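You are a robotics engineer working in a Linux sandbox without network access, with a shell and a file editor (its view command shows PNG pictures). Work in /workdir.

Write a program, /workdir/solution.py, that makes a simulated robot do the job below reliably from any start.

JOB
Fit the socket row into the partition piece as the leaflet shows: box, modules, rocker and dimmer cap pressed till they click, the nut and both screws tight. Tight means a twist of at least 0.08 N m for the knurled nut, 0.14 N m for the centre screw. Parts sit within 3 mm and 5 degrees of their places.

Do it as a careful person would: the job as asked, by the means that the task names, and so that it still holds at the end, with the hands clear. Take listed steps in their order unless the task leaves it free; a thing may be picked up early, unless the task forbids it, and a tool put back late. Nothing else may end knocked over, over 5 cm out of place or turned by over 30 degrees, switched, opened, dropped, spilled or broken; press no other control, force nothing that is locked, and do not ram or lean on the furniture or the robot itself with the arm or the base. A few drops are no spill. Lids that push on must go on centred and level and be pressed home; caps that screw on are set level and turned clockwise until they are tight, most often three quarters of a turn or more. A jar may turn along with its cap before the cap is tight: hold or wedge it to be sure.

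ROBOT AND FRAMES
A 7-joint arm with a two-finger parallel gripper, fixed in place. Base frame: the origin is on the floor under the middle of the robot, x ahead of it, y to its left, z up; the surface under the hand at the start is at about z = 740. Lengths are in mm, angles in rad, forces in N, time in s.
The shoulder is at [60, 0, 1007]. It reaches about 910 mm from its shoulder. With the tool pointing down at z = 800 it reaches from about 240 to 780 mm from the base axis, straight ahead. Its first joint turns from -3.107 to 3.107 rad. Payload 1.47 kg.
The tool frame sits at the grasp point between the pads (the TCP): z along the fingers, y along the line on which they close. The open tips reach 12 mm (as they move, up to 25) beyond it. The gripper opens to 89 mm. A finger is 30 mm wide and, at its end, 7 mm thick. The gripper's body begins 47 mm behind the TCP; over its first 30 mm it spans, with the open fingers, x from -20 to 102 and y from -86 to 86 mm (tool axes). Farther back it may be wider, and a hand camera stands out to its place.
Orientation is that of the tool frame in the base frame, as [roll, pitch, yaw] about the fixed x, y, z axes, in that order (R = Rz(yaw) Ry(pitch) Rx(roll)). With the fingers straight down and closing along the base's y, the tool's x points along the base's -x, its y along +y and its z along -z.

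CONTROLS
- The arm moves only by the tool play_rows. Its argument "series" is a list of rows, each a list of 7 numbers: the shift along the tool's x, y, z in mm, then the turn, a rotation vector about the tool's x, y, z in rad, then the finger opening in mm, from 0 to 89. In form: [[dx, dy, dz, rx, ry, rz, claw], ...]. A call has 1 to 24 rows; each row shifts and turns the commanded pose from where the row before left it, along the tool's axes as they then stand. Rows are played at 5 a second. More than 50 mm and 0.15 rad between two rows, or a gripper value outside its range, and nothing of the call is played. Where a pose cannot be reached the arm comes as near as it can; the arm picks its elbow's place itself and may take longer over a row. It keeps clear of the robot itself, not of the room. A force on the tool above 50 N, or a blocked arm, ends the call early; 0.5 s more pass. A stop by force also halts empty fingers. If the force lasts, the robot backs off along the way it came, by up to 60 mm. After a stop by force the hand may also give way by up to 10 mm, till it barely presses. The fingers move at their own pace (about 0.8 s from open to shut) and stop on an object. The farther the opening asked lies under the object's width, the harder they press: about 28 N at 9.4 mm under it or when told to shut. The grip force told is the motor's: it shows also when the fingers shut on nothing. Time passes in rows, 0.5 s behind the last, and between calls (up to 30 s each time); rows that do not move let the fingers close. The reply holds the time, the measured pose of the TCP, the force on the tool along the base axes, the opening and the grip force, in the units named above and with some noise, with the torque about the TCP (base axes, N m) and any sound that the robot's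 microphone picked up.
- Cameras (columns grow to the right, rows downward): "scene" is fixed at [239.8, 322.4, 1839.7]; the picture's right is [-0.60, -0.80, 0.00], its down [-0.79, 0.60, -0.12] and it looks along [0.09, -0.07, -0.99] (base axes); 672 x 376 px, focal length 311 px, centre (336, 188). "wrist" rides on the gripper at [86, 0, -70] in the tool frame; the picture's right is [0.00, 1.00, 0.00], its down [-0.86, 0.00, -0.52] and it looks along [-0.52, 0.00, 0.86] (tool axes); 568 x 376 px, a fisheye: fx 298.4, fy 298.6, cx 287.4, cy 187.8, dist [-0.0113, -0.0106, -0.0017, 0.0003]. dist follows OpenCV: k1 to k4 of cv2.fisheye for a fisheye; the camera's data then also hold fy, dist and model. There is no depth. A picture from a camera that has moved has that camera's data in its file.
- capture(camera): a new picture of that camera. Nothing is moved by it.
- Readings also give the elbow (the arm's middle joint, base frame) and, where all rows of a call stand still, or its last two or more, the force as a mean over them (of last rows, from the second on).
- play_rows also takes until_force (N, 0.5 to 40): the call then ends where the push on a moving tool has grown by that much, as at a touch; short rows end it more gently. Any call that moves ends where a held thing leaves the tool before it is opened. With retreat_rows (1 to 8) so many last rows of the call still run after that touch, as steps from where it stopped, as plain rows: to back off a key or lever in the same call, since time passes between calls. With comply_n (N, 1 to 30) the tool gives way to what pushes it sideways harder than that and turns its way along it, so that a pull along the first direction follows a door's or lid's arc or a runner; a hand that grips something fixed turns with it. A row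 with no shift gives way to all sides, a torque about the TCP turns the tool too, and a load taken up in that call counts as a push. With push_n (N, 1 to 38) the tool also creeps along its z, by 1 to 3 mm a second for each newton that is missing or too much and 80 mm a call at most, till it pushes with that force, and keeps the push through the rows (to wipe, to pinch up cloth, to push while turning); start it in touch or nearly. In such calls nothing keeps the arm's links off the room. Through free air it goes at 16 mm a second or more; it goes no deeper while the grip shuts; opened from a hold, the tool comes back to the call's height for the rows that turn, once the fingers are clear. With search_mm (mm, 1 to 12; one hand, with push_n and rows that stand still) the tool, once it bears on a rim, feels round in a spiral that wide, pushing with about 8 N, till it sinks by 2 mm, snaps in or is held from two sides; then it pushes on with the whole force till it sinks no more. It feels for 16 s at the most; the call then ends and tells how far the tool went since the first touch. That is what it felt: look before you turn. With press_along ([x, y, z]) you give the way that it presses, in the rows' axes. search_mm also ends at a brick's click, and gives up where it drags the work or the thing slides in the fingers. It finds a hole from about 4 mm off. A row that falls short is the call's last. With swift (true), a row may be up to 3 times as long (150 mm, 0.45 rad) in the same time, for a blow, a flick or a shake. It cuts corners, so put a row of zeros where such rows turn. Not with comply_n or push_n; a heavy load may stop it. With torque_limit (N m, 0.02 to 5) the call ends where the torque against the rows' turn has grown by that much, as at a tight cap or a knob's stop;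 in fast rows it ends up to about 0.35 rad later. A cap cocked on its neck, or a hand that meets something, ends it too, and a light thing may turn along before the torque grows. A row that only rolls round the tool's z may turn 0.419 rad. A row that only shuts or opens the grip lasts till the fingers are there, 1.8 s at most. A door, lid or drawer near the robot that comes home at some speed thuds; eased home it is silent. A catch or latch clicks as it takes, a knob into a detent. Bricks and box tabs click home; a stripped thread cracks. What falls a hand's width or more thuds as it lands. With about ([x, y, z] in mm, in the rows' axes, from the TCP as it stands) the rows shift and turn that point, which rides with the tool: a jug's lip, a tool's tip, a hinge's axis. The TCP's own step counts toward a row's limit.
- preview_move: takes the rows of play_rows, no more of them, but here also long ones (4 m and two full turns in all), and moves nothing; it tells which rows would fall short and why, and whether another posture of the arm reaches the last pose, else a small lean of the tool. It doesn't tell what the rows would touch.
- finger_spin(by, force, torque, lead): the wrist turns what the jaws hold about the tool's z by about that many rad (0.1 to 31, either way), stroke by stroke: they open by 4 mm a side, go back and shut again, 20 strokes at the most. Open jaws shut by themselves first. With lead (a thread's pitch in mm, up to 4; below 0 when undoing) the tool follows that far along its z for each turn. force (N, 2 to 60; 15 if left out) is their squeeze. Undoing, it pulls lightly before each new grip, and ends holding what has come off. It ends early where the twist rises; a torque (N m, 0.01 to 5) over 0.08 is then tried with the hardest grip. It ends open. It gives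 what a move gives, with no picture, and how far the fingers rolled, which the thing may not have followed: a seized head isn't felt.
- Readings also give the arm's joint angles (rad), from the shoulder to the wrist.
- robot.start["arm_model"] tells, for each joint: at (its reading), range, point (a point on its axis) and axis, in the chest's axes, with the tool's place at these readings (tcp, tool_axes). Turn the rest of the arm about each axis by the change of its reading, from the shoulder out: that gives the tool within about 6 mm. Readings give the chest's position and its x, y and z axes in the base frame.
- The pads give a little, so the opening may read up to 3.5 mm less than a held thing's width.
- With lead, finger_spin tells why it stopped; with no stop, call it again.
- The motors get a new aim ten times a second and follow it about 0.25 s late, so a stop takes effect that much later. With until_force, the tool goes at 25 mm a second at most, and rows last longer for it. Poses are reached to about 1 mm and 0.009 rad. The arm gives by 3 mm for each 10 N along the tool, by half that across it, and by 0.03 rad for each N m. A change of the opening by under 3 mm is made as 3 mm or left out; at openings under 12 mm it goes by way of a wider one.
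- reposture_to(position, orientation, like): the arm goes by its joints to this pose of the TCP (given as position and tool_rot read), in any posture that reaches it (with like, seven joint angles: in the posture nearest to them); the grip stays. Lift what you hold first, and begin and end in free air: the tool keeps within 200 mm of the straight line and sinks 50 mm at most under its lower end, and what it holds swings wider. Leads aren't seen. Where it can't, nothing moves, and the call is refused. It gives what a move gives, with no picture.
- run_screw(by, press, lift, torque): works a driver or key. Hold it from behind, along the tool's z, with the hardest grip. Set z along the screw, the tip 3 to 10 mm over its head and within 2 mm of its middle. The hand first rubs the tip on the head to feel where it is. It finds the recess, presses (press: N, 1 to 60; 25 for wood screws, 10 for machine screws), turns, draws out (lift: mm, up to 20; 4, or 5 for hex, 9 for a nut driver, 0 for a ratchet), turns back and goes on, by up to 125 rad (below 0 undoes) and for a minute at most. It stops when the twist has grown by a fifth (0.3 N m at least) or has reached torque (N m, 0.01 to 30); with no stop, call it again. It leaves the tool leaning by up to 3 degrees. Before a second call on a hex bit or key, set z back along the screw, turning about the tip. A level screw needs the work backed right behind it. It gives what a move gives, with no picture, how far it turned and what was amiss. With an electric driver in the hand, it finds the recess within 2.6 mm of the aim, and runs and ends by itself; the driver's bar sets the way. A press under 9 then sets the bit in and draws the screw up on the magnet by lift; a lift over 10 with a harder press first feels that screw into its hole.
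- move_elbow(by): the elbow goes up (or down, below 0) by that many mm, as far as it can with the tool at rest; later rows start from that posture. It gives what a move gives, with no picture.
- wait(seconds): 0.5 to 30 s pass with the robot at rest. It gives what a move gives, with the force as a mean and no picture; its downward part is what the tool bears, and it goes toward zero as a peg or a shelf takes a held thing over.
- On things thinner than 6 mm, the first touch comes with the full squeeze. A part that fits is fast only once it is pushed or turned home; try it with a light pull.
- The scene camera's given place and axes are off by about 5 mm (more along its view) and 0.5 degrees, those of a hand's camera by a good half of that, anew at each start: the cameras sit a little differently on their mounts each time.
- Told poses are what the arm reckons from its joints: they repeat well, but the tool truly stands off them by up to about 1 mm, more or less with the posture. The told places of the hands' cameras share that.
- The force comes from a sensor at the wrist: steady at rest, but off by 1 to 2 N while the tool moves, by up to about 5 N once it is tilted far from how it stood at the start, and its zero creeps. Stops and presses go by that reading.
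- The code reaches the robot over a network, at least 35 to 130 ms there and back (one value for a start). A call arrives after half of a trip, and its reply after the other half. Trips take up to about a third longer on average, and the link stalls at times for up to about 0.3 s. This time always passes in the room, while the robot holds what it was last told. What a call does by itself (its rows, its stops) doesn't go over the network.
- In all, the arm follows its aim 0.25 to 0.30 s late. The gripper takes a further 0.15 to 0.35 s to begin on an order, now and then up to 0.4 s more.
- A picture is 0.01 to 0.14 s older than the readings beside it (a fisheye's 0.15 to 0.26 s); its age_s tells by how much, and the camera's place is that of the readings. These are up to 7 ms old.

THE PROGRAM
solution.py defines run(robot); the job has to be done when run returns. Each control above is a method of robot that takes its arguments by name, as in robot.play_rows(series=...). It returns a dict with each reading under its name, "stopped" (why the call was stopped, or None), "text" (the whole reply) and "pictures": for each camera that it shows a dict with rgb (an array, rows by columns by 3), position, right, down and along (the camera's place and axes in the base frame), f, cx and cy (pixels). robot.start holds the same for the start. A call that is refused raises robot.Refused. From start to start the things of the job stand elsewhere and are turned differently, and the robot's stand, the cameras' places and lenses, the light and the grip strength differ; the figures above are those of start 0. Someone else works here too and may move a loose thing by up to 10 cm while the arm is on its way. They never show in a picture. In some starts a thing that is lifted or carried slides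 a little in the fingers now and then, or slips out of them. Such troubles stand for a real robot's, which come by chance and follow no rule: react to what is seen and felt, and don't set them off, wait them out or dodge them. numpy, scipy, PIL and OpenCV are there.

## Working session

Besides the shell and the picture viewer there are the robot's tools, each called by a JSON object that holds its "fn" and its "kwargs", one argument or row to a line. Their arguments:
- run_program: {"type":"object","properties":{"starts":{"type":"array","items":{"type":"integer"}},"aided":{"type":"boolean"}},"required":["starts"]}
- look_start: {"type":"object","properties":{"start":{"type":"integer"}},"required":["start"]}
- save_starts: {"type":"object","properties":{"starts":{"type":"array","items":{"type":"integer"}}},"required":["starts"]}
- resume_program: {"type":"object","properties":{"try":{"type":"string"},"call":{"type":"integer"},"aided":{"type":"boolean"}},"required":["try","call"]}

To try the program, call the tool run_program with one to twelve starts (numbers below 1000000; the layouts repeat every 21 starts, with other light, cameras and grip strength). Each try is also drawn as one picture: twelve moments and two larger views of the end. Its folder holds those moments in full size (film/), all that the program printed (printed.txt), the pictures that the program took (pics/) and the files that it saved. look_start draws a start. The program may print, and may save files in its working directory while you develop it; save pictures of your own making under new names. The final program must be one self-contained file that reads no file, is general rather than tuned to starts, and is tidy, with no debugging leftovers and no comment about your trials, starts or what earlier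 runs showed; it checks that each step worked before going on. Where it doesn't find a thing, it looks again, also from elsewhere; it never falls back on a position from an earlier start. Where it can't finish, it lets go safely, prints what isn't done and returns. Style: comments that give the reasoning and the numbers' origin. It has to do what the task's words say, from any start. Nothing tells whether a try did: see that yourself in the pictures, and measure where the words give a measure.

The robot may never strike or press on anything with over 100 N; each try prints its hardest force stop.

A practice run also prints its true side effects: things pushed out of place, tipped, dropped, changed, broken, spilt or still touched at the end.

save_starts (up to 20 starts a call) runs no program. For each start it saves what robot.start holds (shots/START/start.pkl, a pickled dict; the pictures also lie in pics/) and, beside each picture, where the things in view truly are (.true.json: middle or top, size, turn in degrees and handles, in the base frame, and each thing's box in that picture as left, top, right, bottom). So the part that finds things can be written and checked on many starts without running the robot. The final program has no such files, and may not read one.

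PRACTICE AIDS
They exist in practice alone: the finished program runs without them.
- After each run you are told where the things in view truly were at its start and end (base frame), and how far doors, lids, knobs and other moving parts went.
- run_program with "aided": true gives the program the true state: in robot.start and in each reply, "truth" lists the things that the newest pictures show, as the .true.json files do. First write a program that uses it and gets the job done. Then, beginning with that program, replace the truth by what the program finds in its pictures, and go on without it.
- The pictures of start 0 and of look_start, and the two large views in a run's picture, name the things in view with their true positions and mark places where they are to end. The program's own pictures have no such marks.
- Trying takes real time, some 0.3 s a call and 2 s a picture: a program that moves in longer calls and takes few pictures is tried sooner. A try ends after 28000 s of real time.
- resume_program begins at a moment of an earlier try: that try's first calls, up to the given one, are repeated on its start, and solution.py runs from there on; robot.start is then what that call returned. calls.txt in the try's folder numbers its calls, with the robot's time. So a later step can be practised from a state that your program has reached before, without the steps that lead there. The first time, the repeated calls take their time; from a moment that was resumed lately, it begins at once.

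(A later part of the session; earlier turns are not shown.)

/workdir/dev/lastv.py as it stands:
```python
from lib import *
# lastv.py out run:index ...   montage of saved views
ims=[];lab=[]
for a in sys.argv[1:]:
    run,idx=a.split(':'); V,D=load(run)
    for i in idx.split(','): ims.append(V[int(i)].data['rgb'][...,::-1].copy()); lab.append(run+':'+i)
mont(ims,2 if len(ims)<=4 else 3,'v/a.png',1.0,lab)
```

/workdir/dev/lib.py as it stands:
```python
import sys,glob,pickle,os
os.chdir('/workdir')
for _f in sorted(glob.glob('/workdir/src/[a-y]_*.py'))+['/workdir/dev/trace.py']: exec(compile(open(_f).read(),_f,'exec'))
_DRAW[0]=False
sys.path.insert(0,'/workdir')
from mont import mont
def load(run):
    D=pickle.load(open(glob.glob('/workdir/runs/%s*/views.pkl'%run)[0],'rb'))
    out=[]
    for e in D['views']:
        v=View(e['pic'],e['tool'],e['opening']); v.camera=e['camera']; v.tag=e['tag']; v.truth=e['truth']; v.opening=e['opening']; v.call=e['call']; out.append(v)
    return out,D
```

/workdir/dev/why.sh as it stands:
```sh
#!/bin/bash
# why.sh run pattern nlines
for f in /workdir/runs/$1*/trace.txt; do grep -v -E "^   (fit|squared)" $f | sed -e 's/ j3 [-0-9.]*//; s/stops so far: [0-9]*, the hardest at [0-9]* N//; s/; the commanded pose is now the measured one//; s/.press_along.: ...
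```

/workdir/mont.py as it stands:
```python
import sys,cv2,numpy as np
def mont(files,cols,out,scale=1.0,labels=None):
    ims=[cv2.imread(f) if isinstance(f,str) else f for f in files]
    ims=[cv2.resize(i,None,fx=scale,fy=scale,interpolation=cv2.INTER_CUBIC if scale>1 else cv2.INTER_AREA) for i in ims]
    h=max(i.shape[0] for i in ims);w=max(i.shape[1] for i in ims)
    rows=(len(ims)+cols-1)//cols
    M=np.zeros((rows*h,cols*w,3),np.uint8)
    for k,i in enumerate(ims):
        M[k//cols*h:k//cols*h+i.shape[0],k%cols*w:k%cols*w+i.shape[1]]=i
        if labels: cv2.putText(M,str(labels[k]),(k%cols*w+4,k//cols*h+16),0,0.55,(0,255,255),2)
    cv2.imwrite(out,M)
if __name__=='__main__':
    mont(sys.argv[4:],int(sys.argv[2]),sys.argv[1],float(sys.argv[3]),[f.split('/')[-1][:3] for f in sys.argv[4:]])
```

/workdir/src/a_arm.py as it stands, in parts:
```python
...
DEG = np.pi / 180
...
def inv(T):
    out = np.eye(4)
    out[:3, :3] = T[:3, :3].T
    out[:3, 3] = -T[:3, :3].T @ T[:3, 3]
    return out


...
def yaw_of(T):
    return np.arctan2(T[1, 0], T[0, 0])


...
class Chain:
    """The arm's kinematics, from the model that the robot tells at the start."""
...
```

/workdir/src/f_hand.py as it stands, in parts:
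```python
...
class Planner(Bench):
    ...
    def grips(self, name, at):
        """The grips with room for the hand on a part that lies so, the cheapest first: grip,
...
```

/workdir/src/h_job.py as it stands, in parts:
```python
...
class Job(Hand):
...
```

View /workdir/v/a.png

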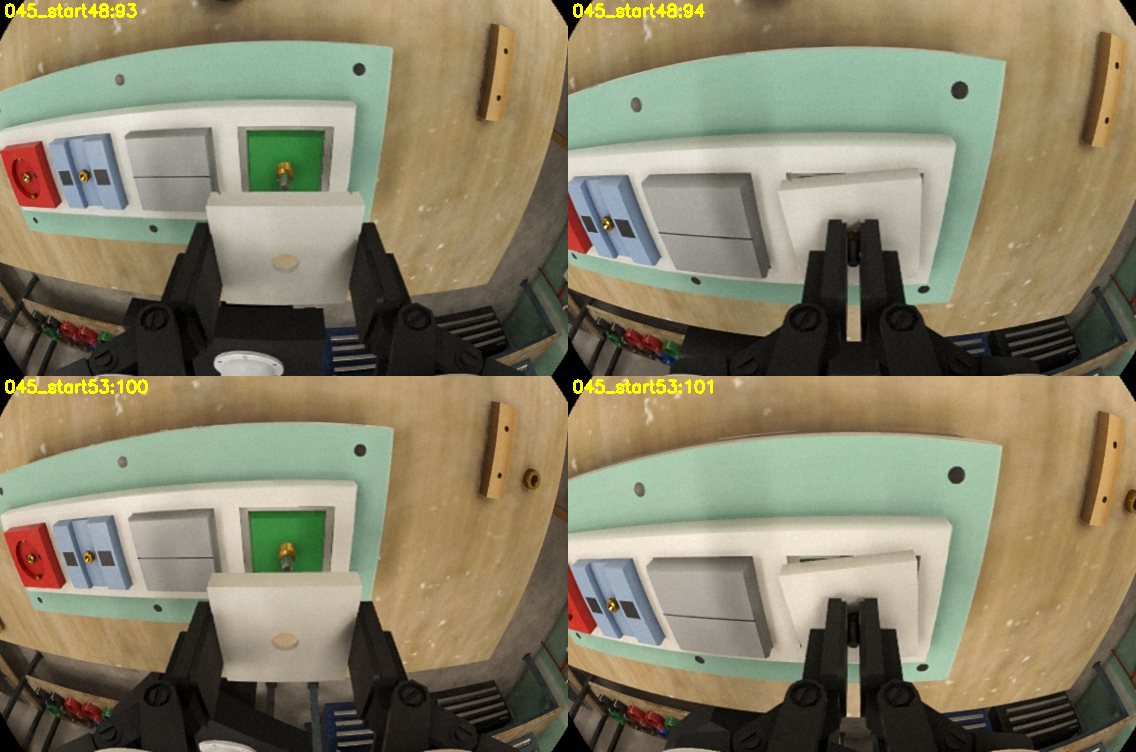

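```bash
cd /workdir && for s in 42 52 46 51 44 48 53 47; do echo "== $s"; grep -E "^(board touch|bit touch|driven|TROUBLE the bit|driver down|standing)" runs/045_start$s/trace.txt | sed -e 's/np.float64//g' | cut -c1-110 | awk '{printf "%s\n", $0}' | head -n 24; done | sed -E 's/([0-9]\.[0-9][0-9])[0-9]+/\1/g'
```

```text
== 42
standing 1.00
standing 0.93
board touch 0.13
bit touch (0, 0) [-36.28  -0.22  83.63] 2.89
bit touch ((-0.83), (1.81)) [-37.63   1.21  83.63] 2.89
bit touch ((-1.99), (0.18)) [-38.24  -1.74  80.83] 0.10
bit touch ((-1.15), (-1.63)) [-34.45  -1.83  83.73] 3.0
bit touch ((0.83), (-1.81)) [-33.52  -1.21  80.73] 0.0
bit touch ((1.99), (-0.18)) [-34.1    1.33  83.73] 3.0
bit touch ((1.15), (1.63)) [-36.06   1.9   83.63] 2.89
bit touch ((-3.22), (-1.59)) [-36.58  -3.55  83.63] 2.89
bit touch ((-0.23), (-3.59)) [-33.73  -2.56  83.63] 2.89
bit touch ((2.99), (-1.99)) [-31.95   1.09  76.73] -4.0
driven -0.01 [-33.25   4.41  75.65] False
bit touch ((3.22), (1.59)) [-33.71   3.15  77.73] -3.0
driven 0.0 [-34.61   6.39  75.55] False
bit touch ((0.23), (3.59)) [-38.09   0.43  82.73] 2.0
bit touch ((-2.99), (1.99)) [-37.97  -1.23  81.44] 0.70
TROUBLE the bit finds no recess
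driver down -0.03
board touch -0.45
bit touch (0, 0) [-36.4    0.01  78.24] -1.90
driven 0.7 [-35.38   0.64  74.05] True
board touch -0.14
== 52
standing 1.11
standing 1.26
board touch 0.06
bit touch (0, 0) [-35.93  -1.02  77.76] -2.90
driven 0.79 [-35.84  -0.32  74.57] True
board touch -0.19
bit touch (0, 0) [-107.2    -1.05   78.32] -2.10
driven 0.07 [-112.89    8.38   78.43] False
bit touch ((-0.83), (1.81)) [-107.1    -3.04   85.32] 4.90
bit touch ((-1.99), (0.18)) [-107.     -0.84   83.92] 3.5
bit touch ((-1.15), (-1.63)) [-107.46   -0.74   83.63] 3.20
bit touch ((0.83), (-1.81)) [-104.4     1.76   85.82] 5.40
bit touch ((1.99), (-0.18)) [-106.1     2.86   85.72] 5.29
bit touch ((1.15), (1.63)) [-108.9     2.16   85.82] 5.40
bit touch ((-3.22), (-1.59)) [-105.     -2.44   85.82] 5.40
bit touch ((-0.23), (-3.59)) [-103.6     0.55   85.82] 5.40
bit touch ((2.99), (-1.99)) [-105.09    3.65   85.82] 5.40
bit touch ((3.22), (1.59)) [-108.79    4.16   85.82] 5.40
bit touch ((0.23), (3.59)) [-110.8     1.06   85.92] 5.5
bit touch ((-2.99), (1.99)) [-107.44   -1.24   84.13] 3.70
TROUBLE the bit finds no recess
driver down -0.00
board touch 0.21
bit touch (0, 0) [-106.99   -1.02   79.32] -1.5
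== 46
standing 0.98
standing 0.91
board touch 0.38
bit touch (0, 0) [-35.71   1.48  79.19] -1.80
driven 0.73 [-34.35   3.2   74.82] True
board touch 0.58
bit touch (0, 0) [-107.19   -1.4    79.8 ] -1.40
driven 0.76 [-108.21   -1.52   75.3 ] True
driver down 0.80
== 51
standing 0.98
standing 1.14
board touch -0.34
bit touch (0, 0) [-36.47   0.46  79.86] -0.40
bit touch ((-0.83), (1.81)) [-38.99  -1.04  80.66] 0.39
bit touch ((-1.99), (0.18)) [-35.98  -1.34  78.66] -1.60
driven 0.81 [-35.96  -1.31  74.36] True
board touch -0.09
bit touch (0, 0) [-107.19   -0.98   78.46] -2.10
driven 0.76 [-107.38   -0.93   74.47] True
driver down -0.03
== 44
standing 0.99
standing 1.13
board touch -0.21
bit touch (0, 0) [-36.06  -0.71  78.69] -1.69
driven 0.64 [-35.7   -0.78  74.5 ] True
board touch -0.10
bit touch (0, 0) [-106.9    -0.75   78.71] -1.79
driven 0.44 [-106.96   -0.95   74.62] True
driver down 0.08
== 48
standing 0.93
standing 1.20
board touch 0.22
bit touch (0, 0) [-34.94  -0.09  78.02] -2.80
driven 0.85 [-35.31   0.21  74.92] True
board touch 0.39
bit touch (0, 0) [-106.12    0.2    79.14] -1.80
driven 0.82 [-106.18    0.04   74.85] True
driver down 53.09
driver down 0.09
== 53
standing 0.98
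standing 1.04
board touch 0.30
bit touch (0, 0) [-34.33   0.14  78.21] -2.70
driven 0.81 [-34.29  -0.01  74.92] True
board touch 0.22
bit touch (0, 0) [-105.84    0.23   79.33] -1.5
driven 0.29 [-105.49    0.55   74.93] True
driver down 0.33
== 47
standing 0.98
standing 0.87
board touch 0.20
bit touch (0, 0) [-36.01   0.05  78.1 ] -2.70
driven 0.78 [-36.17   0.05  74.8 ] True
board touch 0.19
bit touch (0, 0) [-105.51    0.2    79.11] -1.70
driven 0.75 [-105.68    0.28   74.72] True
driver down 0.53
```

```bash
cd /workdir && dev/why.sh 045_start44 "TROUBLE the power" 42 1 | grep -v capture | sed -E 's/([0-9]\.[0-9][0-9])[0-9]+/\1/g' | cut -c1-130; grep -E "^(rake|grip|find nut|at nut|TROUBLE)" runs/045_start49/trace.txt | head -8; grep -A12 -m1 "^rake" runs/045_start49/trace.txt | cut -c1-130
```

```text
== 045_start44
  #209 rows5 {'until_force': 5} t 369.9 [494.5, 96.0, 835.7] F [0.3, -0.4, 0.3] w 46.1 28.2 stopped in row 4: FORCE
landed 3.65 [-105.97   -1.65   41.64]
  #210 rows2 {'push_n': 10, , 'search_mm': 4} t 387.2 [494.7, 93.9, 835.4] F [0.4, -0.9, 6.8] w 46.1 27.7  | the tool went since t
searched 3.35 [-103.86   -1.45   41.34]
  #211 rows2  t 388.2 [492.6, 92.9, 835.5] F [0.4, -1.0, 0.1] w 46.1 27.9 
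  #212 rows1  t 389.0 [492.2, 93.5, 838.4] F [0.6, -0.3, -0.9] w 46.1 27.8 
  #213 rows2 {'until_force': 5} t 390.0 [493.6, 97.0, 838.2] F [0.3, -0.8, -1.1] w 46.1 27.7 
  #214 rows5 {'until_force': 5} t 391.4 [493.8, 97.1, 835.7] F [0.0, -0.5, 0.3] w 46.1 27.7 stopped in row 4: FORCE
landed 3.65 [-106.96   -2.35   41.64]
  #215 rows2 {'push_n': 10, , 'search_mm': 4} t 408.6 [495.1, 97.7, 835.3] F [-2.1, -1.6, 7.2] w 46.1 28.0  | the tool went since 
searched 3.25 [-107.44   -0.94   41.24]
  #216 rows2  t 409.6 [494.0, 97.0, 836.1] F [0.3, -0.6, -1.0] w 46.1 27.8 
  #217 rows1  t 410.3 [493.7, 97.0, 839.0] F [0.4, -0.2, -0.7] w 46.1 27.6 
  #218 rows1 {'until_force': 5} t 411.1 [495.5, 97.0, 837.8] F [0.3, -0.3, -0.8] w 46.1 27.8 
  #219 rows7  t 413.1 [495.7, 97.2, 906.6] F [0.8, -0.4, -0.9] w 46.1 28.3 
  #220 reposture_to  t 414.2 [496.4, 96.4, 907.3] F [0.2, -0.6, -0.8] w 46.1 27.8 
  #221 rows1  t 415.0 [496.4, 96.5, 907.2] F [0.3, -0.6, -0.9] w 46.1 27.9 
in hand [ 0.74 -0.18 53.4 ] [ 1.47  1.11 90.06]
  #223 rows2 {'until_force': 8} t 417.4 [496.2, 97.3, 865.5] F [0.2, -0.4, -0.7] w 46.1 27.8 
  #224 rows19 {'until_force': 5} t 421.5 [496.3, 96.8, 835.6] F [0.0, -0.2, 0.8] w 46.1 28.4 stopped in row 18: FORCE
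landed 3.81 [-106.71   -0.17   41.8 ]
  #225 rows2 {'push_n': 10, , 'search_mm': 4} t 438.7 [497.9, 96.1, 835.4] F [-0.3, 2.4, 6.4] w 46.1 28.4  | the tool went since t
searched 3.61 [-106.06    1.7    41.6 ]
  #226 rows2  t 439.7 [496.2, 94.6, 836.3] F [0.7, -0.9, -0.7] w 46.1 28.0 
  #227 rows1  t 440.4 [496.2, 94.6, 838.9] F [0.2, -0.6, -1.1] w 46.1 27.6 
  #228 rows1 {'until_force': 5} t 441.2 [494.8, 96.1, 837.9] F [0.4, -0.4, -1.3] w 46.1 28.0 
  #229 rows5 {'until_force': 5} t 442.6 [495.8, 95.9, 835.4] F [-0.3, -0.9, 0.5] w 46.1 27.8 stopped in row 4: FORCE
landed 3.61 [-105.59   -0.67   41.6 ]
  #230 rows2 {'push_n': 10, , 'search_mm': 4} t 459.8 [496.2, 95.0, 835.1] F [-1.4, 1.6, 7.7] w 46.1 27.3  | the tool went since t
searched 3.31 [-104.85   -0.     41.3 ]
  #231 rows2  t 460.8 [494.3, 93.5, 836.1] F [0.5, -0.8, -0.8] w 46.1 28.3 
  #232 rows1  t 461.6 [494.1, 93.2, 839.0] F [0.5, -0.7, -0.9] w 46.1 27.4 
  #233 rows1 {'until_force': 5} t 462.3 [495.0, 95.7, 839.0] F [0.7, -1.0, -0.7] w 46.1 28.2 
  #234 rows5 {'until_force': 5} t 463.6 [495.0, 95.6, 835.1] F [0.2, -1.1, -0.1] w 46.1 27.9 stopped in row 4: FORCE
landed 3.31 [-105.45   -1.2    41.3 ]
  #235 rows2 {'push_n': 10, , 'search_mm': 4} t 480.8 [495.8, 94.7, 835.0] F [0.7, 0.5, 5.6] w 46.1 27.6  | the tool went since th
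searched 3.21 [-104.44   -0.45   41.2 ]
  #236 rows2  t 481.8 [494.1, 93.3, 835.1] F [0.3, -0.7, -0.1] w 46.1 27.8 
  #237 rows1  t 482.6 [493.4, 92.5, 837.7] F [0.4, -0.6, -1.1] w 46.1 27.4 
  #238 rows1 {'until_force': 5} t 483.4 [494.5, 94.9, 837.7] F [0.5, -0.8, -0.8] w 46.1 28.0 
  #239 rows7  t 485.3 [494.2, 95.3, 906.1] F [0.6, -0.9, -1.2] w 46.1 27.9 
TROUBLE the power module does not go into its place
find nut merit 0.74 score 0.84 off 0.10 share 0.97 123 next -0.03 [ 0.07 -0.34  0.03]
at nut [23.93  0.66 -0.27] 0
grip nut heading 90.0 lean 0.0 opening 37.0 low 0.4 True
grip nut heading 90.0 lean 0.0 opening 37.0 low 0.4 True
find nut merit 0.52 score 0.77 off 0.25 share 0.98 106 next -0.29 [ 0.13 -0.43 -0.23]
TROUBLE there is no room to grip the nut
TROUBLE there is no room to grip the nut
TROUBLE there is no room to grip the nut
```

```bash
cd /workdir && for s in 42 43 44 45 46 47 48 50 51 52 53; do echo -n "$s: "; awk '/^grip .*module/{m=1} /^grip (frame|box|cap|nut)/{m=0} m&&/^(landed|searched|touched|power|data|switch|dimmer module off)/{ if($1=="landed")printf "L%.1f ",$2; else if($1=="searched")printf "S%.1f ",$2; else if($1=="touched")printf "T%.1f ",$2; else printf "| "}' runs/045_start$s/trace.txt; echo; done; dev/why.sh 045_start44 "TROUBLE the power" 80 1 | head -n 38| grep -v capture | sed -E 's/([0-9]\.[0-9][0-9])[0-9]+/\1/g' | cut -c1-130 | grep -v "#"; grep -B22 -m1 "^TROUBLE" runs/045_start49/trace.txt | grep -v -E "capture|reposture|squared" | cut -c1-130; awk '/^grip nut/{f=1} f{print; n++} n>14{exit}' runs/045_start49/trace.txt | cut -c1-130
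```

```text
42: L12.4 T1.3 | L12.1 T1.2 | L12.7 T1.2 | L12.3 T1.3 | 
43: L12.7 T1.0 | L9.3 T1.0 | 
44: L4.5 S3.6 L4.0 S3.5 L3.7 S3.5 L4.0 S3.6 L3.7 S3.4 L3.7 S3.3 L3.8 S3.6 L3.6 S3.3 L3.3 S3.2 L12.6 T1.1 | L12.9 T1.0 | L11.9 T1.0 | L11.8 T1.2 | 
45: 
46: L12.7 T1.1 | L13.1 T1.3 | L12.9 T1.0 | L12.1 T1.1 | 
47: L11.9 T1.1 | L9.1 T1.1 | L13.3 T1.2 | L13.0 T1.2 | 
48: L12.8 T0.8 | L13.3 T1.0 | L12.3 T1.1 | L12.3 T1.1 | 
50: 
51: L13.1 T1.1 | L12.7 T1.1 | L12.6 T1.1 | L12.3 T1.0 | 
52: L13.0 T0.9 | L12.5 T0.6 | L12.6 T1.0 | L11.9 T0.9 | 
53: L12.4 T1.0 | L12.2 T0.9 | L13.0 T0.8 | L13.0 T1.0 | 
== 045_start44
in hand [ 0.86 -0.11 53.67] [ 1.06  0.88 89.91]
landed 4.52 [-106.68    0.78   42.52]
searched 3.62 [-105.64    1.99   41.62]
landed 4.02 [-105.31   -1.78   42.02]
searched 3.52 [-104.77   -0.37   41.52]
landed 3.72 [-105.47   -0.77   41.72]
searched 3.52 [-105.78   -0.87   41.52]
in hand [ 0.69 -0.19 53.66] [ 1.3   1.04 90.03]
landed 3.95 [-107.43    0.39   41.94]
searched 3.55 [-106.37    0.65   41.54]
  #73 rows3  t 130.3 [496.0, -83.5, 765.8] F [0.1, 0.3, 0.3] w 36.7 0.1 j3 0.03 
  #74 rows3  t 131.6 [495.4, -83.6, 855.9] F [0.1, 0.2, 0.0] w 36.7 0.0 j3 0.03 
grip nut heading 90.0 lean 0.0 opening 37.0 low 0.4 True
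  #75 rows3  t 133.9 [495.8, -83.7, 855.7] F [0.3, 0.2, 0.3] w 88.8 0.0 j3 0.03 
  #77 rows1  t 135.6 [495.8, -83.7, 855.7] F [0.3, 0.2, 0.2] w 88.8 0.0 j3 0.03 
   fit 3 ['nut'] [498.63 -82.76 739.7 ] [ -0.     0.   -90.07] share 0.13 n 31 miss 0.19
  #79 rows3  t 137.0 [495.8, -83.7, 855.7] F [0.4, 0.4, 0.0] w 88.8 0.1 j3 0.03 
  #81 rows1  t 139.4 [428.9, -13.2, 974.9] F [0.3, 0.1, 0.1] w 88.8 0.1 j3 0.01 
  #84 rows1  t 141.6 [429.1, -154.5, 975.0] F [0.5, 0.3, 0.2] w 88.8 0.0 j3 -0.01 
  #87 rows1  t 143.7 [529.9, -142.2, 966.9] F [0.2, 0.0, 0.1] w 88.8 0.0 j3 0.02 
  #90 rows1  t 145.9 [528.0, -11.8, 966.9] F [0.4, 0.1, 0.1] w 88.8 0.2 j3 0.01 
find nut merit 0.52 score 0.77 off 0.25 share 0.98 106 next -0.29 [ 0.13 -0.43 -0.23]
TROUBLE there is no room to grip the nut
grip nut heading 90.0 lean 0.0 opening 37.0 low 0.4 True
  #65 rows3  t 116.4 [544.9, -424.8, 851.9] F [0.1, 0.2, 0.2] w 88.3 0.1 j3 0.00 
  #66 reposture_to  t 118.7 [495.1, -85.1, 855.1] F [0.3, 0.2, -0.1] w 88.3 0.1 j3 0.04 
  #67 rows1  t 120.3 [495.5, -83.8, 855.2] F [0.4, 0.0, -0.1] w 88.3 0.0 j3 0.04 
  #68 capture 19 None
   fit 2 ['nut'] [495.83 -83.84 739.71] [ -0.     0.   -90.07] share 1.00 n 37 miss 0.17
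  #69 rows3  t 122.3 [495.5, -83.9, 855.2] F [0.2, 0.1, 0.0] w 36.5 0.1 j3 0.04 
  #70 rows1  t 123.1 [495.3, -83.7, 839.9] F [0.6, 0.4, 0.2] w 36.5 0.0 j3 0.04 
  #71 rows13 {'until_force': 6} t 126.7 [495.9, -83.5, 765.7] F [0.3, 0.2, 0.2] w 36.5 0.1 j3 0.03 
  #72 rows3  t 128.5 [496.0, -83.5, 765.8] F [0.2, 0.2, 0.2] w 0.0 22.4 j3 0.03 
bad width 0.0
  #73 rows3  t 130.3 [496.0, -83.5, 765.8] F [0.1, 0.3, 0.3] w 36.7 0.1 j3 0.03 
  #74 rows3  t 131.6 [495.4, -83.6, 855.9] F [0.1, 0.2, 0.0] w 36.7 0.0 j3 0.03 
grip nut heading 90.0 lean 0.0 opening 37.0 low 0.4 True
  #75 rows3  t 133.9 [495.8, -83.7, 855.7] F [0.3, 0.2, 0.3] w 88.8 0.0 j3 0.03 
```

```bash
cd /workdir && grep -B1 -A0 -E "^at power|^find power" runs/045_start44/trace.txt | cut -c1-130 | head; awk '/^grip power/{f=1} f{print; n++} n>40{exit}' runs/045_start44/trace.txt | grep -v "#" | cut -c1-130; grep -E "^(grip power|set down)" runs/045_start44/trace.txt; grep -n capture runs/045_start44/trace.txt | sed -n 33,42p
```

```text
   squared 0.72013974
find power module merit 0.73 score 0.78 off 0.05 share 0.99 540 next 0.37 [-0.1   0.27 -0.91]
--
at data module [ 365.65 -184.78   -0.18] 51
at power module [252.43 -59.07   0.08] 11
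--
  #164 capture 38 None
find power module merit 0.73 score 0.77 off 0.03 share 0.98 721 next 0.37 [-0.1   0.28 -0.74]
grip power module heading 0.0 lean 0.0 opening 86.0 low 13 True
   fit 19 ['power module'] [ 436.6  -262.43  740.64] [ -0.    -0.03 -78.57] share 0.94 n 179 miss 0.19
   squared 3.8363087
   fit 20 ['power module'] [ 437.27 -262.06  829.79] [ -0.01   0.02 -79.08] share 0.27 n 146 miss 0.66
   fit 21 ['power module'] [ 437.87 -265.78  830.25] [ -0.74  -1.11 -79.25] share 0.32 n 146 miss 0.52
   fit 22 ['power module'] [ 437.86 -265.03  823.7 ] [ -2.52  -3.01 -78.5 ] share 0.33 n 148 miss 0.51
   fit 23 ['power module'] [ 436.33 -261.87  821.67] [  1.31   1.96 -79.34] share 0.38 n 164 miss 0.22
   fit 24 ['power module'] [ 437.43 -262.15  817.2 ] [  0.04   0.04 -78.87] share 0.16 n 164 miss 0.63
   fit 25 ['power module'] [ 446.43 -250.22  829.76] [ -0.11  -0.21 -90.31] share 0.28 n 146 miss 0.34
   fit 26 ['power module'] [ 446.49 -250.82  829.22] [  0.41   0.33 -90.18] share 0.26 n 148 miss 0.60
   fit 27 ['power module'] [ 445.84 -251.87  823.17] [ -2.87  -2.69 -90.68] share 0.28 n 146 miss 0.32
   fit 28 ['power module'] [ 445.5  -249.6   821.96] [  1.42   1.64 -90.58] share 0.42 n 165 miss 0.22
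   fit 29 ['power module'] [ 446.73 -250.94  817.13] [ -0.15  -0.09 -90.37] share 0.20 n 166 miss 0.70
set down 0.434872577759279
grip power module heading 0.0 lean 0.0 opening 86.0 low 13 True
   fit 30 ['power module'] [ 445.6  -250.26  740.93] [  0.01   0.01 -91.51] share 0.27 n 179 miss 0.25
set down -0.5969167570277705
grip power module heading 0.0 lean 0.0 opening 86.0 low 13 True
set down 0.434872577759279
grip power module heading 0.0 lean 0.0 opening 86.0 low 13 True
grip power module heading 180.0 lean 0.0 opening 86.0 low 13 True
grip power module heading 90.0 lean 0.0 opening 62.0 low 29.5 True
set down -0.27791940187626096
grip power module heading 0.0 lean 0.0 opening 86.0 low 13 True
grip power module heading 0.0 lean 0.0 opening 80.0 low 13 True
set down 0.19078128639944225
226:  #140 capture 32 power module
234:  #143 capture 33 power module
249:  #151 capture 34 None
254:  #155 capture 35 None
257:  #158 capture 36 None
260:  #161 capture 37 None
263:  #164 capture 38 None
270:  #168 capture 39 None
277:  #172 capture 40 None
286:  #179 capture 41 power module
```

```bash
cd /workdir/dev && python3 lastv.py 045_start44:31,32,33,34,41,42; awk '/^grip power/{f=1} f{print; n++} n>12{exit}' ../runs/045_start44/trace.txt | cut -c1-130
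```

```text
grip power module heading 0.0 lean 0.0 opening 86.0 low 13 True
  #130 rows3  t 211.1 [495.4, -10.1, 890.6] F [0.2, -0.7, -0.4] w 88.8 0.0 j3 -0.02 
  #131 reposture_to  t 212.8 [436.3, -262.5, 862.3] F [0.0, -0.5, -0.4] w 88.8 0.0 j3 -0.03 
  #132 rows1  t 213.6 [436.8, -262.2, 862.2] F [0.1, -0.4, -0.1] w 88.8 0.2 j3 -0.04 
  #133 capture 31 None
   fit 19 ['power module'] [ 436.6  -262.43  740.64] [ -0.    -0.03 -78.57] share 0.94 n 179 miss 0.19
   squared 3.8363087
  #134 rows3  t 214.9 [436.8, -262.2, 862.3] F [0.2, -0.4, -0.1] w 85.5 0.1 j3 -0.04 
  #135 rows1  t 215.7 [436.6, -262.1, 847.9] F [0.5, -0.4, 0.2] w 85.5 0.1 j3 -0.04 
  #136 rows13 {'until_force': 6} t 219.3 [437.0, -262.3, 772.9] F [0.2, -0.4, 0.1] w 85.5 0.1 j3 -0.04 
  #137 rows3  t 221.1 [437.1, -262.4, 773.1] F [-0.5, -0.2, 3.2] w 70.0 27.4 j3 -0.04 
  #138 rows4  t 222.4 [436.7, -262.8, 862.7] F [0.3, -0.3, -1.2] w 70.0 27.5 j3 -0.05 
  #139 rows1  t 223.2 [436.9, -262.8, 862.5] F [0.5, -0.6, -0.9] w 70.0 28.1 j3 -0.05 
```

View /workdir/v/a.png

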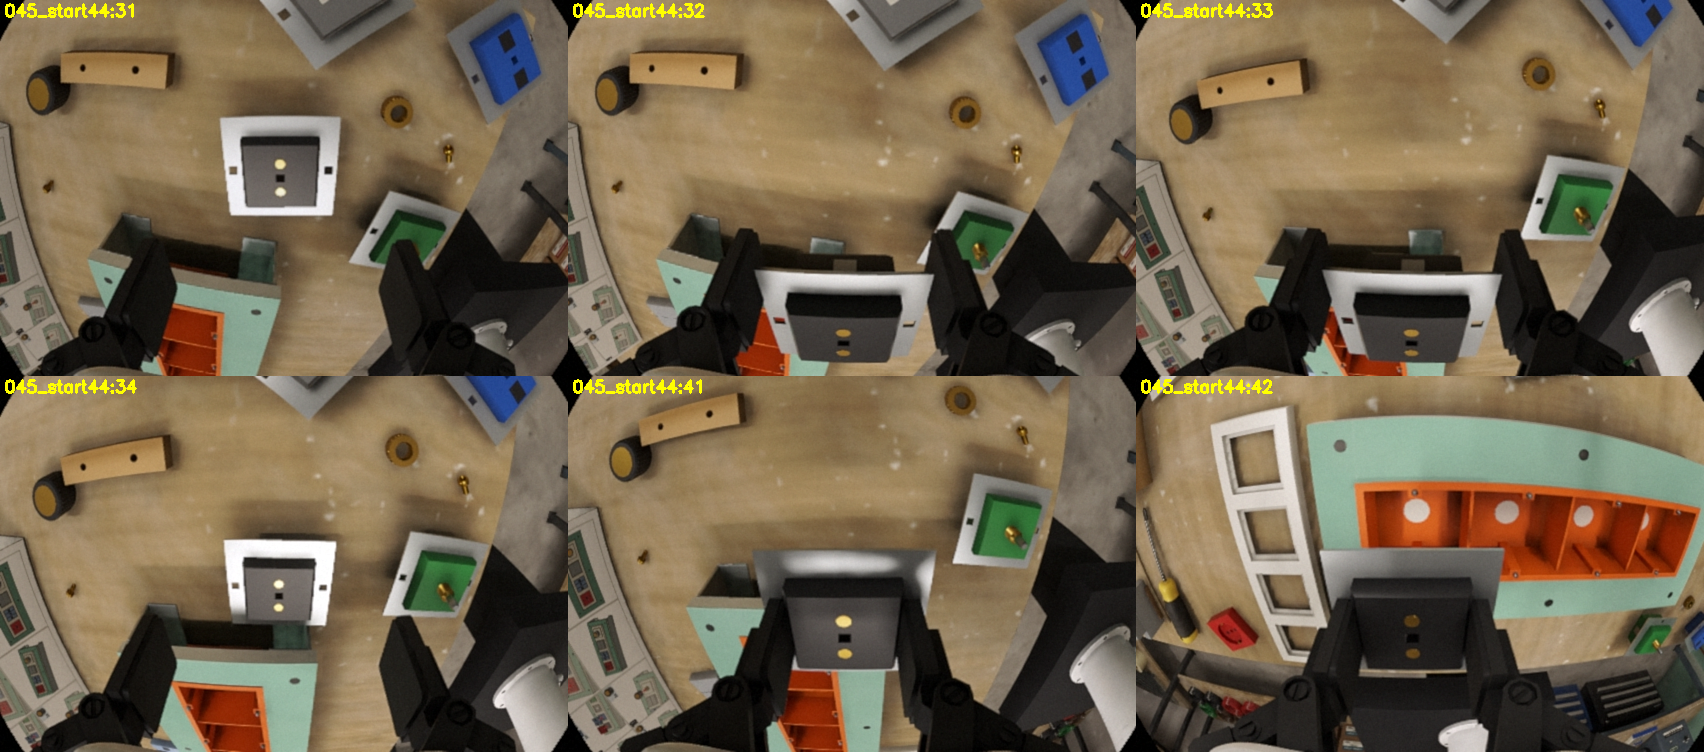

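```bash
cd /workdir && awk '/^set down 0.4348/{f=1} f{print; n++} n>75{exit}' runs/045_start44/trace.txt | grep -v -E "#.*(rows|repos)" | cut -c1-130 | head -n 32; cat > dev/c30.py <<'E'
from lib import *
exec(open('/workdir/dev/aid.py').read())
class R: start=None
import glob
f=sorted(glob.glob('/workdir/runs/045_start49/state_trouble*'))[0]; print(f)
d,ch,aim,op,n=pickle.load(open(f,'rb'))
b=Job.__new__(Job); b.__dict__.update(d); b.chain=Chain.__new__(Chain); b.chain.__dict__.update(ch)
W=b.at['partition']
for k,T in b.at.items(): print(k,(inv(W)@T)[:3,3],round(yaw_of(inv(W)@T)/DEG))
print(len(list(b.grips('nut',b.at['nut']))))
E
cd dev && python3 c30.py
```

```text
set down 0.434872577759279
grip power module heading 0.0 lean 0.0 opening 86.0 low 13 True
  #151 capture 34 None
   fit 30 ['power module'] [ 445.6  -250.26  740.93] [  0.01   0.01 -91.51] share 0.27 n 179 miss 0.25
  #155 capture 35 None
  #158 capture 36 None
  #161 capture 37 None
  #164 capture 38 None
find power module merit 0.73 score 0.77 off 0.03 share 0.98 721 next 0.37 [-0.1   0.28 -0.74]
   squared 1.0099014
grip power module heading 180.0 lean 0.0 opening 86.0 low 13 True
  #168 capture 39 None
   fit 31 ['power module'] [ 446.47 -219.75  741.19] [ 0.04 -0.01 88.37] share 0.93 n 179 miss 0.24
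   squared -1.1040044
grip power module heading 90.0 lean 0.0 opening 62.0 low 29.5 True
  #172 capture 40 None
   fit 32 ['power module'] [ 446.51 -219.69  741.15] [  0.02  -0.01 178.38] share 0.76 n 177 miss 0.17
   squared 0.46007335
  #179 capture 41 power module
   fit 33 ['power module'] [ 446.31 -219.54  830.89] [ -0.13  -0.29 178.39] share 0.64 n 152 miss 0.19
   fit 34 ['power module'] [ 446.27 -220.75  830.62] [ -0.11   2.41 178.34] share 0.75 n 152 miss 0.26
   fit 35 ['power module'] [ 446.3  -221.6   830.74] [ -0.26  -0.52 178.43] share 0.57 n 155 miss 0.19
   fit 36 ['power module'] [ 446.2  -218.78  820.79] [  0.04   0.63 178.25] share 0.21 n 153 miss 0.69
   fit 37 ['power module'] [ 446.7  -221.51  818.7 ] [ -0.16  -0.45 178.56] share 0.23 n 159 miss 0.31
in hand [ 1.26 -0.08 53.68] [ 1.36  1.25 89.96]
  #182 capture 42 power module
   fit 38 ['power module'] [494.95  96.44 853.23] [ -0.18   0.4  -89.92] share 0.66 n 152 miss 0.21
   fit 39 ['power module'] [494.66  96.54 853.04] [ -0.28   0.67 -89.99] share 0.68 n 152 miss 0.21
   fit 40 ['power module'] [500.41  96.36 850.92] [  4.21  -3.88 -89.52] share 0.31 n 153 miss 0.64
   fit 41 ['power module'] [494.54  96.37 843.59] [ -0.07   0.24 -89.91] share 0.17 n 154 miss 0.41
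   fit 42 ['power module'] [496.27  96.24 842.09] [  0.69  -0.52 -89.87] share 0.12 n 155 miss 0.66
in hand [ 0.86 -0.11 53.67] [ 1.06  0.88 89.91]
/workdir/runs/045_start49/state_trouble100.pkl
partition [0. 0. 0.] 0
leaflet [ -3.14 219.47   1.16] 3
tool block [-440.78   99.75    0.02] 180
driver [-440.78   99.75    0.02] 180
box [ -26.47 -162.08    0.31] 1
frame [-252.89  -16.29   -0.68] 90
dimmer module [ 245.16 -148.91   -0.73] 0
data module [289.48 -62.09  -0.78] 87
power module [250.49  70.2    0.64] 34
switch module [278.92 250.07   0.13] 110
socket cover [-358.04 -145.38   -0.58] 80
data cover [-354.32   13.33   -0.46] 14
dimmer cover [-91.88 131.13  -0.3 ] 81
rocker [-317.71  204.2    -1.3 ] 141
cap [ 72.92 139.77   1.17] 0
hand driver [-428.57  -77.75   -0.6 ] 87
strip [299.69  69.03   0.45] 0
first screw [206.78  -0.81   0.  ] 126
second screw [386.98  77.3    0.  ] -156
nut [107.16  15.14  -0.84] 0
0
```

```bash
cd /workdir/dev && python3 lastv.py 037_start30:50 037_start33:39 037_start36:48 037_start39:51 045_start45:26 045_start43:44
```

```text
(no output)
```

View /workdir/v/a.png

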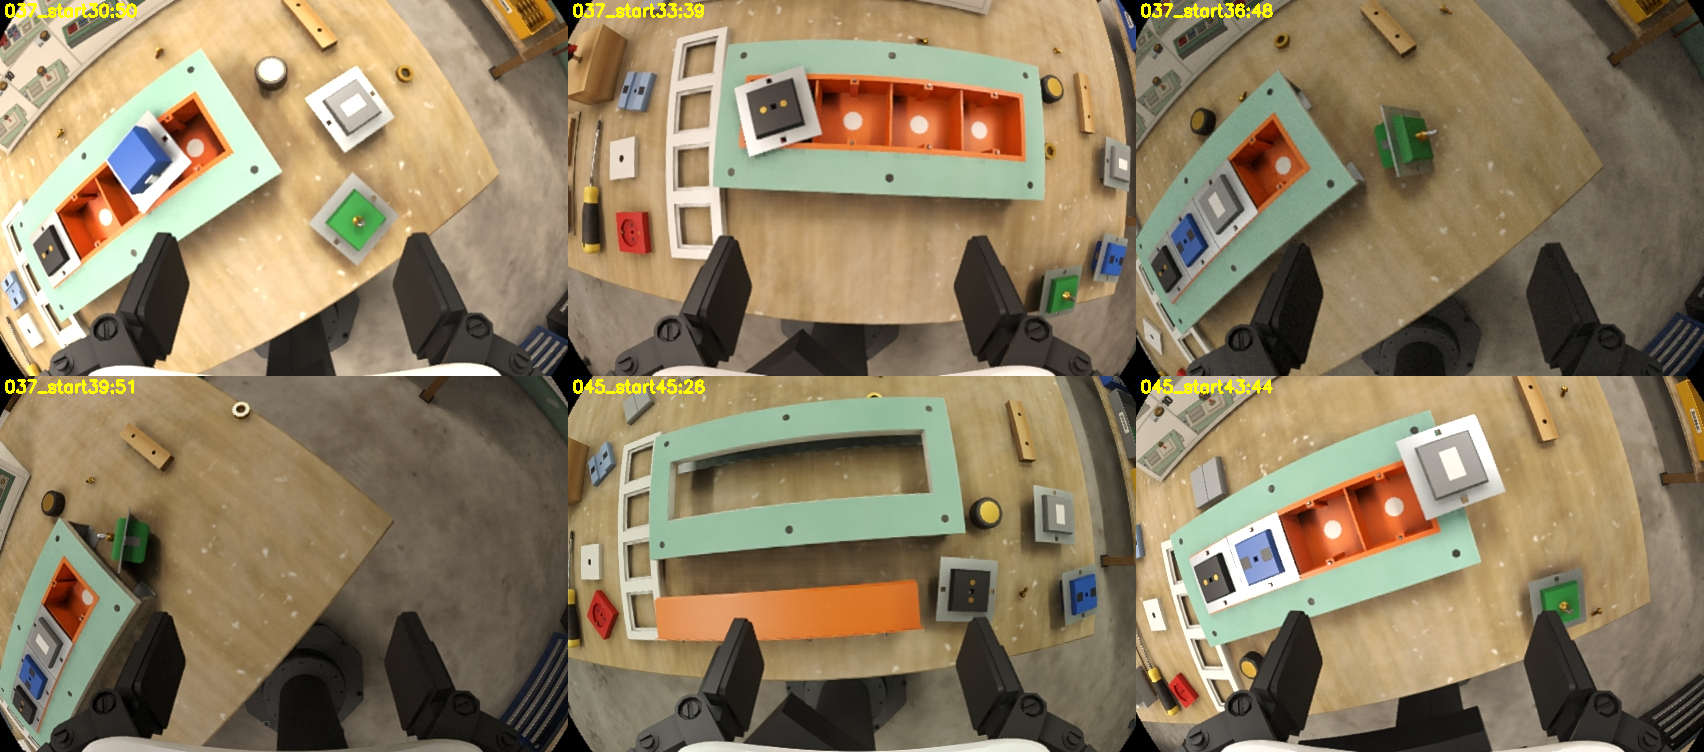

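```bash
cd /workdir && python3 - <<'E'
import pickle,glob
L=pickle.load(open('runs/010_start3/log.pkl','rb'))
seen={}
for e in L['log']:
    for t in e['truth']: seen.setdefault(t['name'],t)
for n in ('centre screw','socket row leaflet','cavity box','electric cross screwdriver','dimmer cap','knurled nut','dimmer cover','switch rocker','socket cover','data cover','four-way frame','dimmer module'): print(seen.get(n))
print(list(seen))
E
ls runs/045_start45 | grep -v -E "^fit|state"; grep -l "driver slipped" runs/*/trace.txt; for f in runs/0[34]*/trace.txt; do grep -B12 "TROUBLE.*slipped" $f | grep -E "capture|^grip" | tail -n 1 | awk -v f=$f '{print f, $0}'; done | cut -c1-100
```

```text
{'name': 'centre screw', 'centre': [480.0, 80.0, 744.0], 'size': [9.0, 9.0, 15.0], 'yaw': -7.0, 'tilt': 76, 'foot_top_z': [737.0, 750.0]}
{'name': 'socket row leaflet', 'centre': [627.0, 589.0, 873.0], 'size': [420.0, 193.0, 265.0], 'yaw': -40.0, 'tilt': 0, 'foot_top_z': [740.0, 1005.0]}
{'name': 'cavity box', 'centre': [264.0, 283.0, 765.0], 'size': [286.0, 73.0, 50.0], 'yaw': -48.0, 'tilt': 0, 'foot_top_z': [740.0, 790.0]}
{'name': 'electric cross screwdriver', 'centre': [153.0, 759.0, 899.0], 'size': [42.0, 42.0, 134.0], 'yaw': 45.0, 'tilt': 0, 'foot_top_z': [832.0, 966.0]}
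{'name': 'dimmer cap', 'centre': [368.0, 399.0, 751.0], 'size': [36.0, 36.0, 22.0], 'yaw': 118.0, 'tilt': 0, 'foot_top_z': [740.0, 762.0]}
{'name': 'knurled nut', 'centre': [538.0, 383.0, 744.0], 'size': [21.0, 21.0, 9.0], 'yaw': -62.0, 'tilt': 0, 'foot_top_z': [740.0, 749.0]}
{'name': 'dimmer cover', 'centre': [92.0, 591.0, 744.0], 'size': [55.0, 55.0, 9.0], 'yaw': -48.0, 'tilt': 0, 'foot_top_z': [740.0, 749.0]}
{'name': 'switch rocker', 'centre': [334.0, 707.0, 747.0], 'size': [55.0, 55.0, 14.0], 'yaw': -107.0, 'tilt': 0, 'foot_top_z': [740.0, 754.0]}
{'name': 'socket cover', 'centre': [49.0, 515.0, 747.0], 'size': [55.0, 55.0, 15.0], 'yaw': -87.0, 'tilt': 0, 'foot_top_z': [740.0, 755.0]}
{'name': 'data cover', 'centre': [219.0, 692.0, 747.0], 'size': [55.0, 55.0, 14.0], 'yaw': -17.0, 'tilt': 0, 'foot_top_z': [740.0, 754.0]}
{'name': 'four-way frame', 'centre': [199.0, 524.0, 746.0], 'size': [294.0, 81.0, 12.0], 'yaw': 46.0, 'tilt': 0, 'foot_top_z': [740.0, 752.0]}
{'name': 'dimmer module', 'centre': [789.0, 312.0, 770.0], 'size': [70.0, 70.0, 60.0], 'yaw': 8.0, 'tilt': 0, 'foot_top_z': [740.0, 800.0]}
['four-way frame', 'socket cover', 'data cover', 'dimmer cover', 'cavity box', 'power module', 'data module', 'switch module', 'dimmer module', 'switch rocker', 'knurled nut', 'dimmer cap', 'centre screw', 'electric cross screwdriver', 'cross screwdriver', 'socket row leaflet', 'way bar (green end pushed in: it drives in; red: o', 'tool block', 'blank module']
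calls.txt
film
film.png
pics
printed.txt
solution.py
trace.txt
views.pkl
runs/037_start23/trace.txt   #261 capture 51 None
runs/037_start30/trace.txt   #237 capture 48 data module
runs/037_start33/trace.txt   #168 capture 37 power module
runs/037_start36/trace.txt   #229 capture 46 dimmer module
runs/037_start39/trace.txt   #245 capture 49 None
runs/044_start33/trace.txt   #324 capture 56 None
runs/044_start36/trace.txt   #237 capture 42 dimmer module
runs/045_start42/trace.txt   #417 capture 77 None
runs/045_start43/trace.txt   #204 capture 42 switch module
runs/045_start44/trace.txt   #650 capture 105 dimmer cover
runs/045_start45/trace.txt   #96 capture 24 box
runs/045_start47/trace.txt   #598 capture 101 cap
runs/045_start48/trace.txt   #570 capture 94 dimmer cover
runs/045_start50/trace.txt   #151 capture 36 power module
runs/045_start53/trace.txt   #593 capture 101 dimmer cover
```

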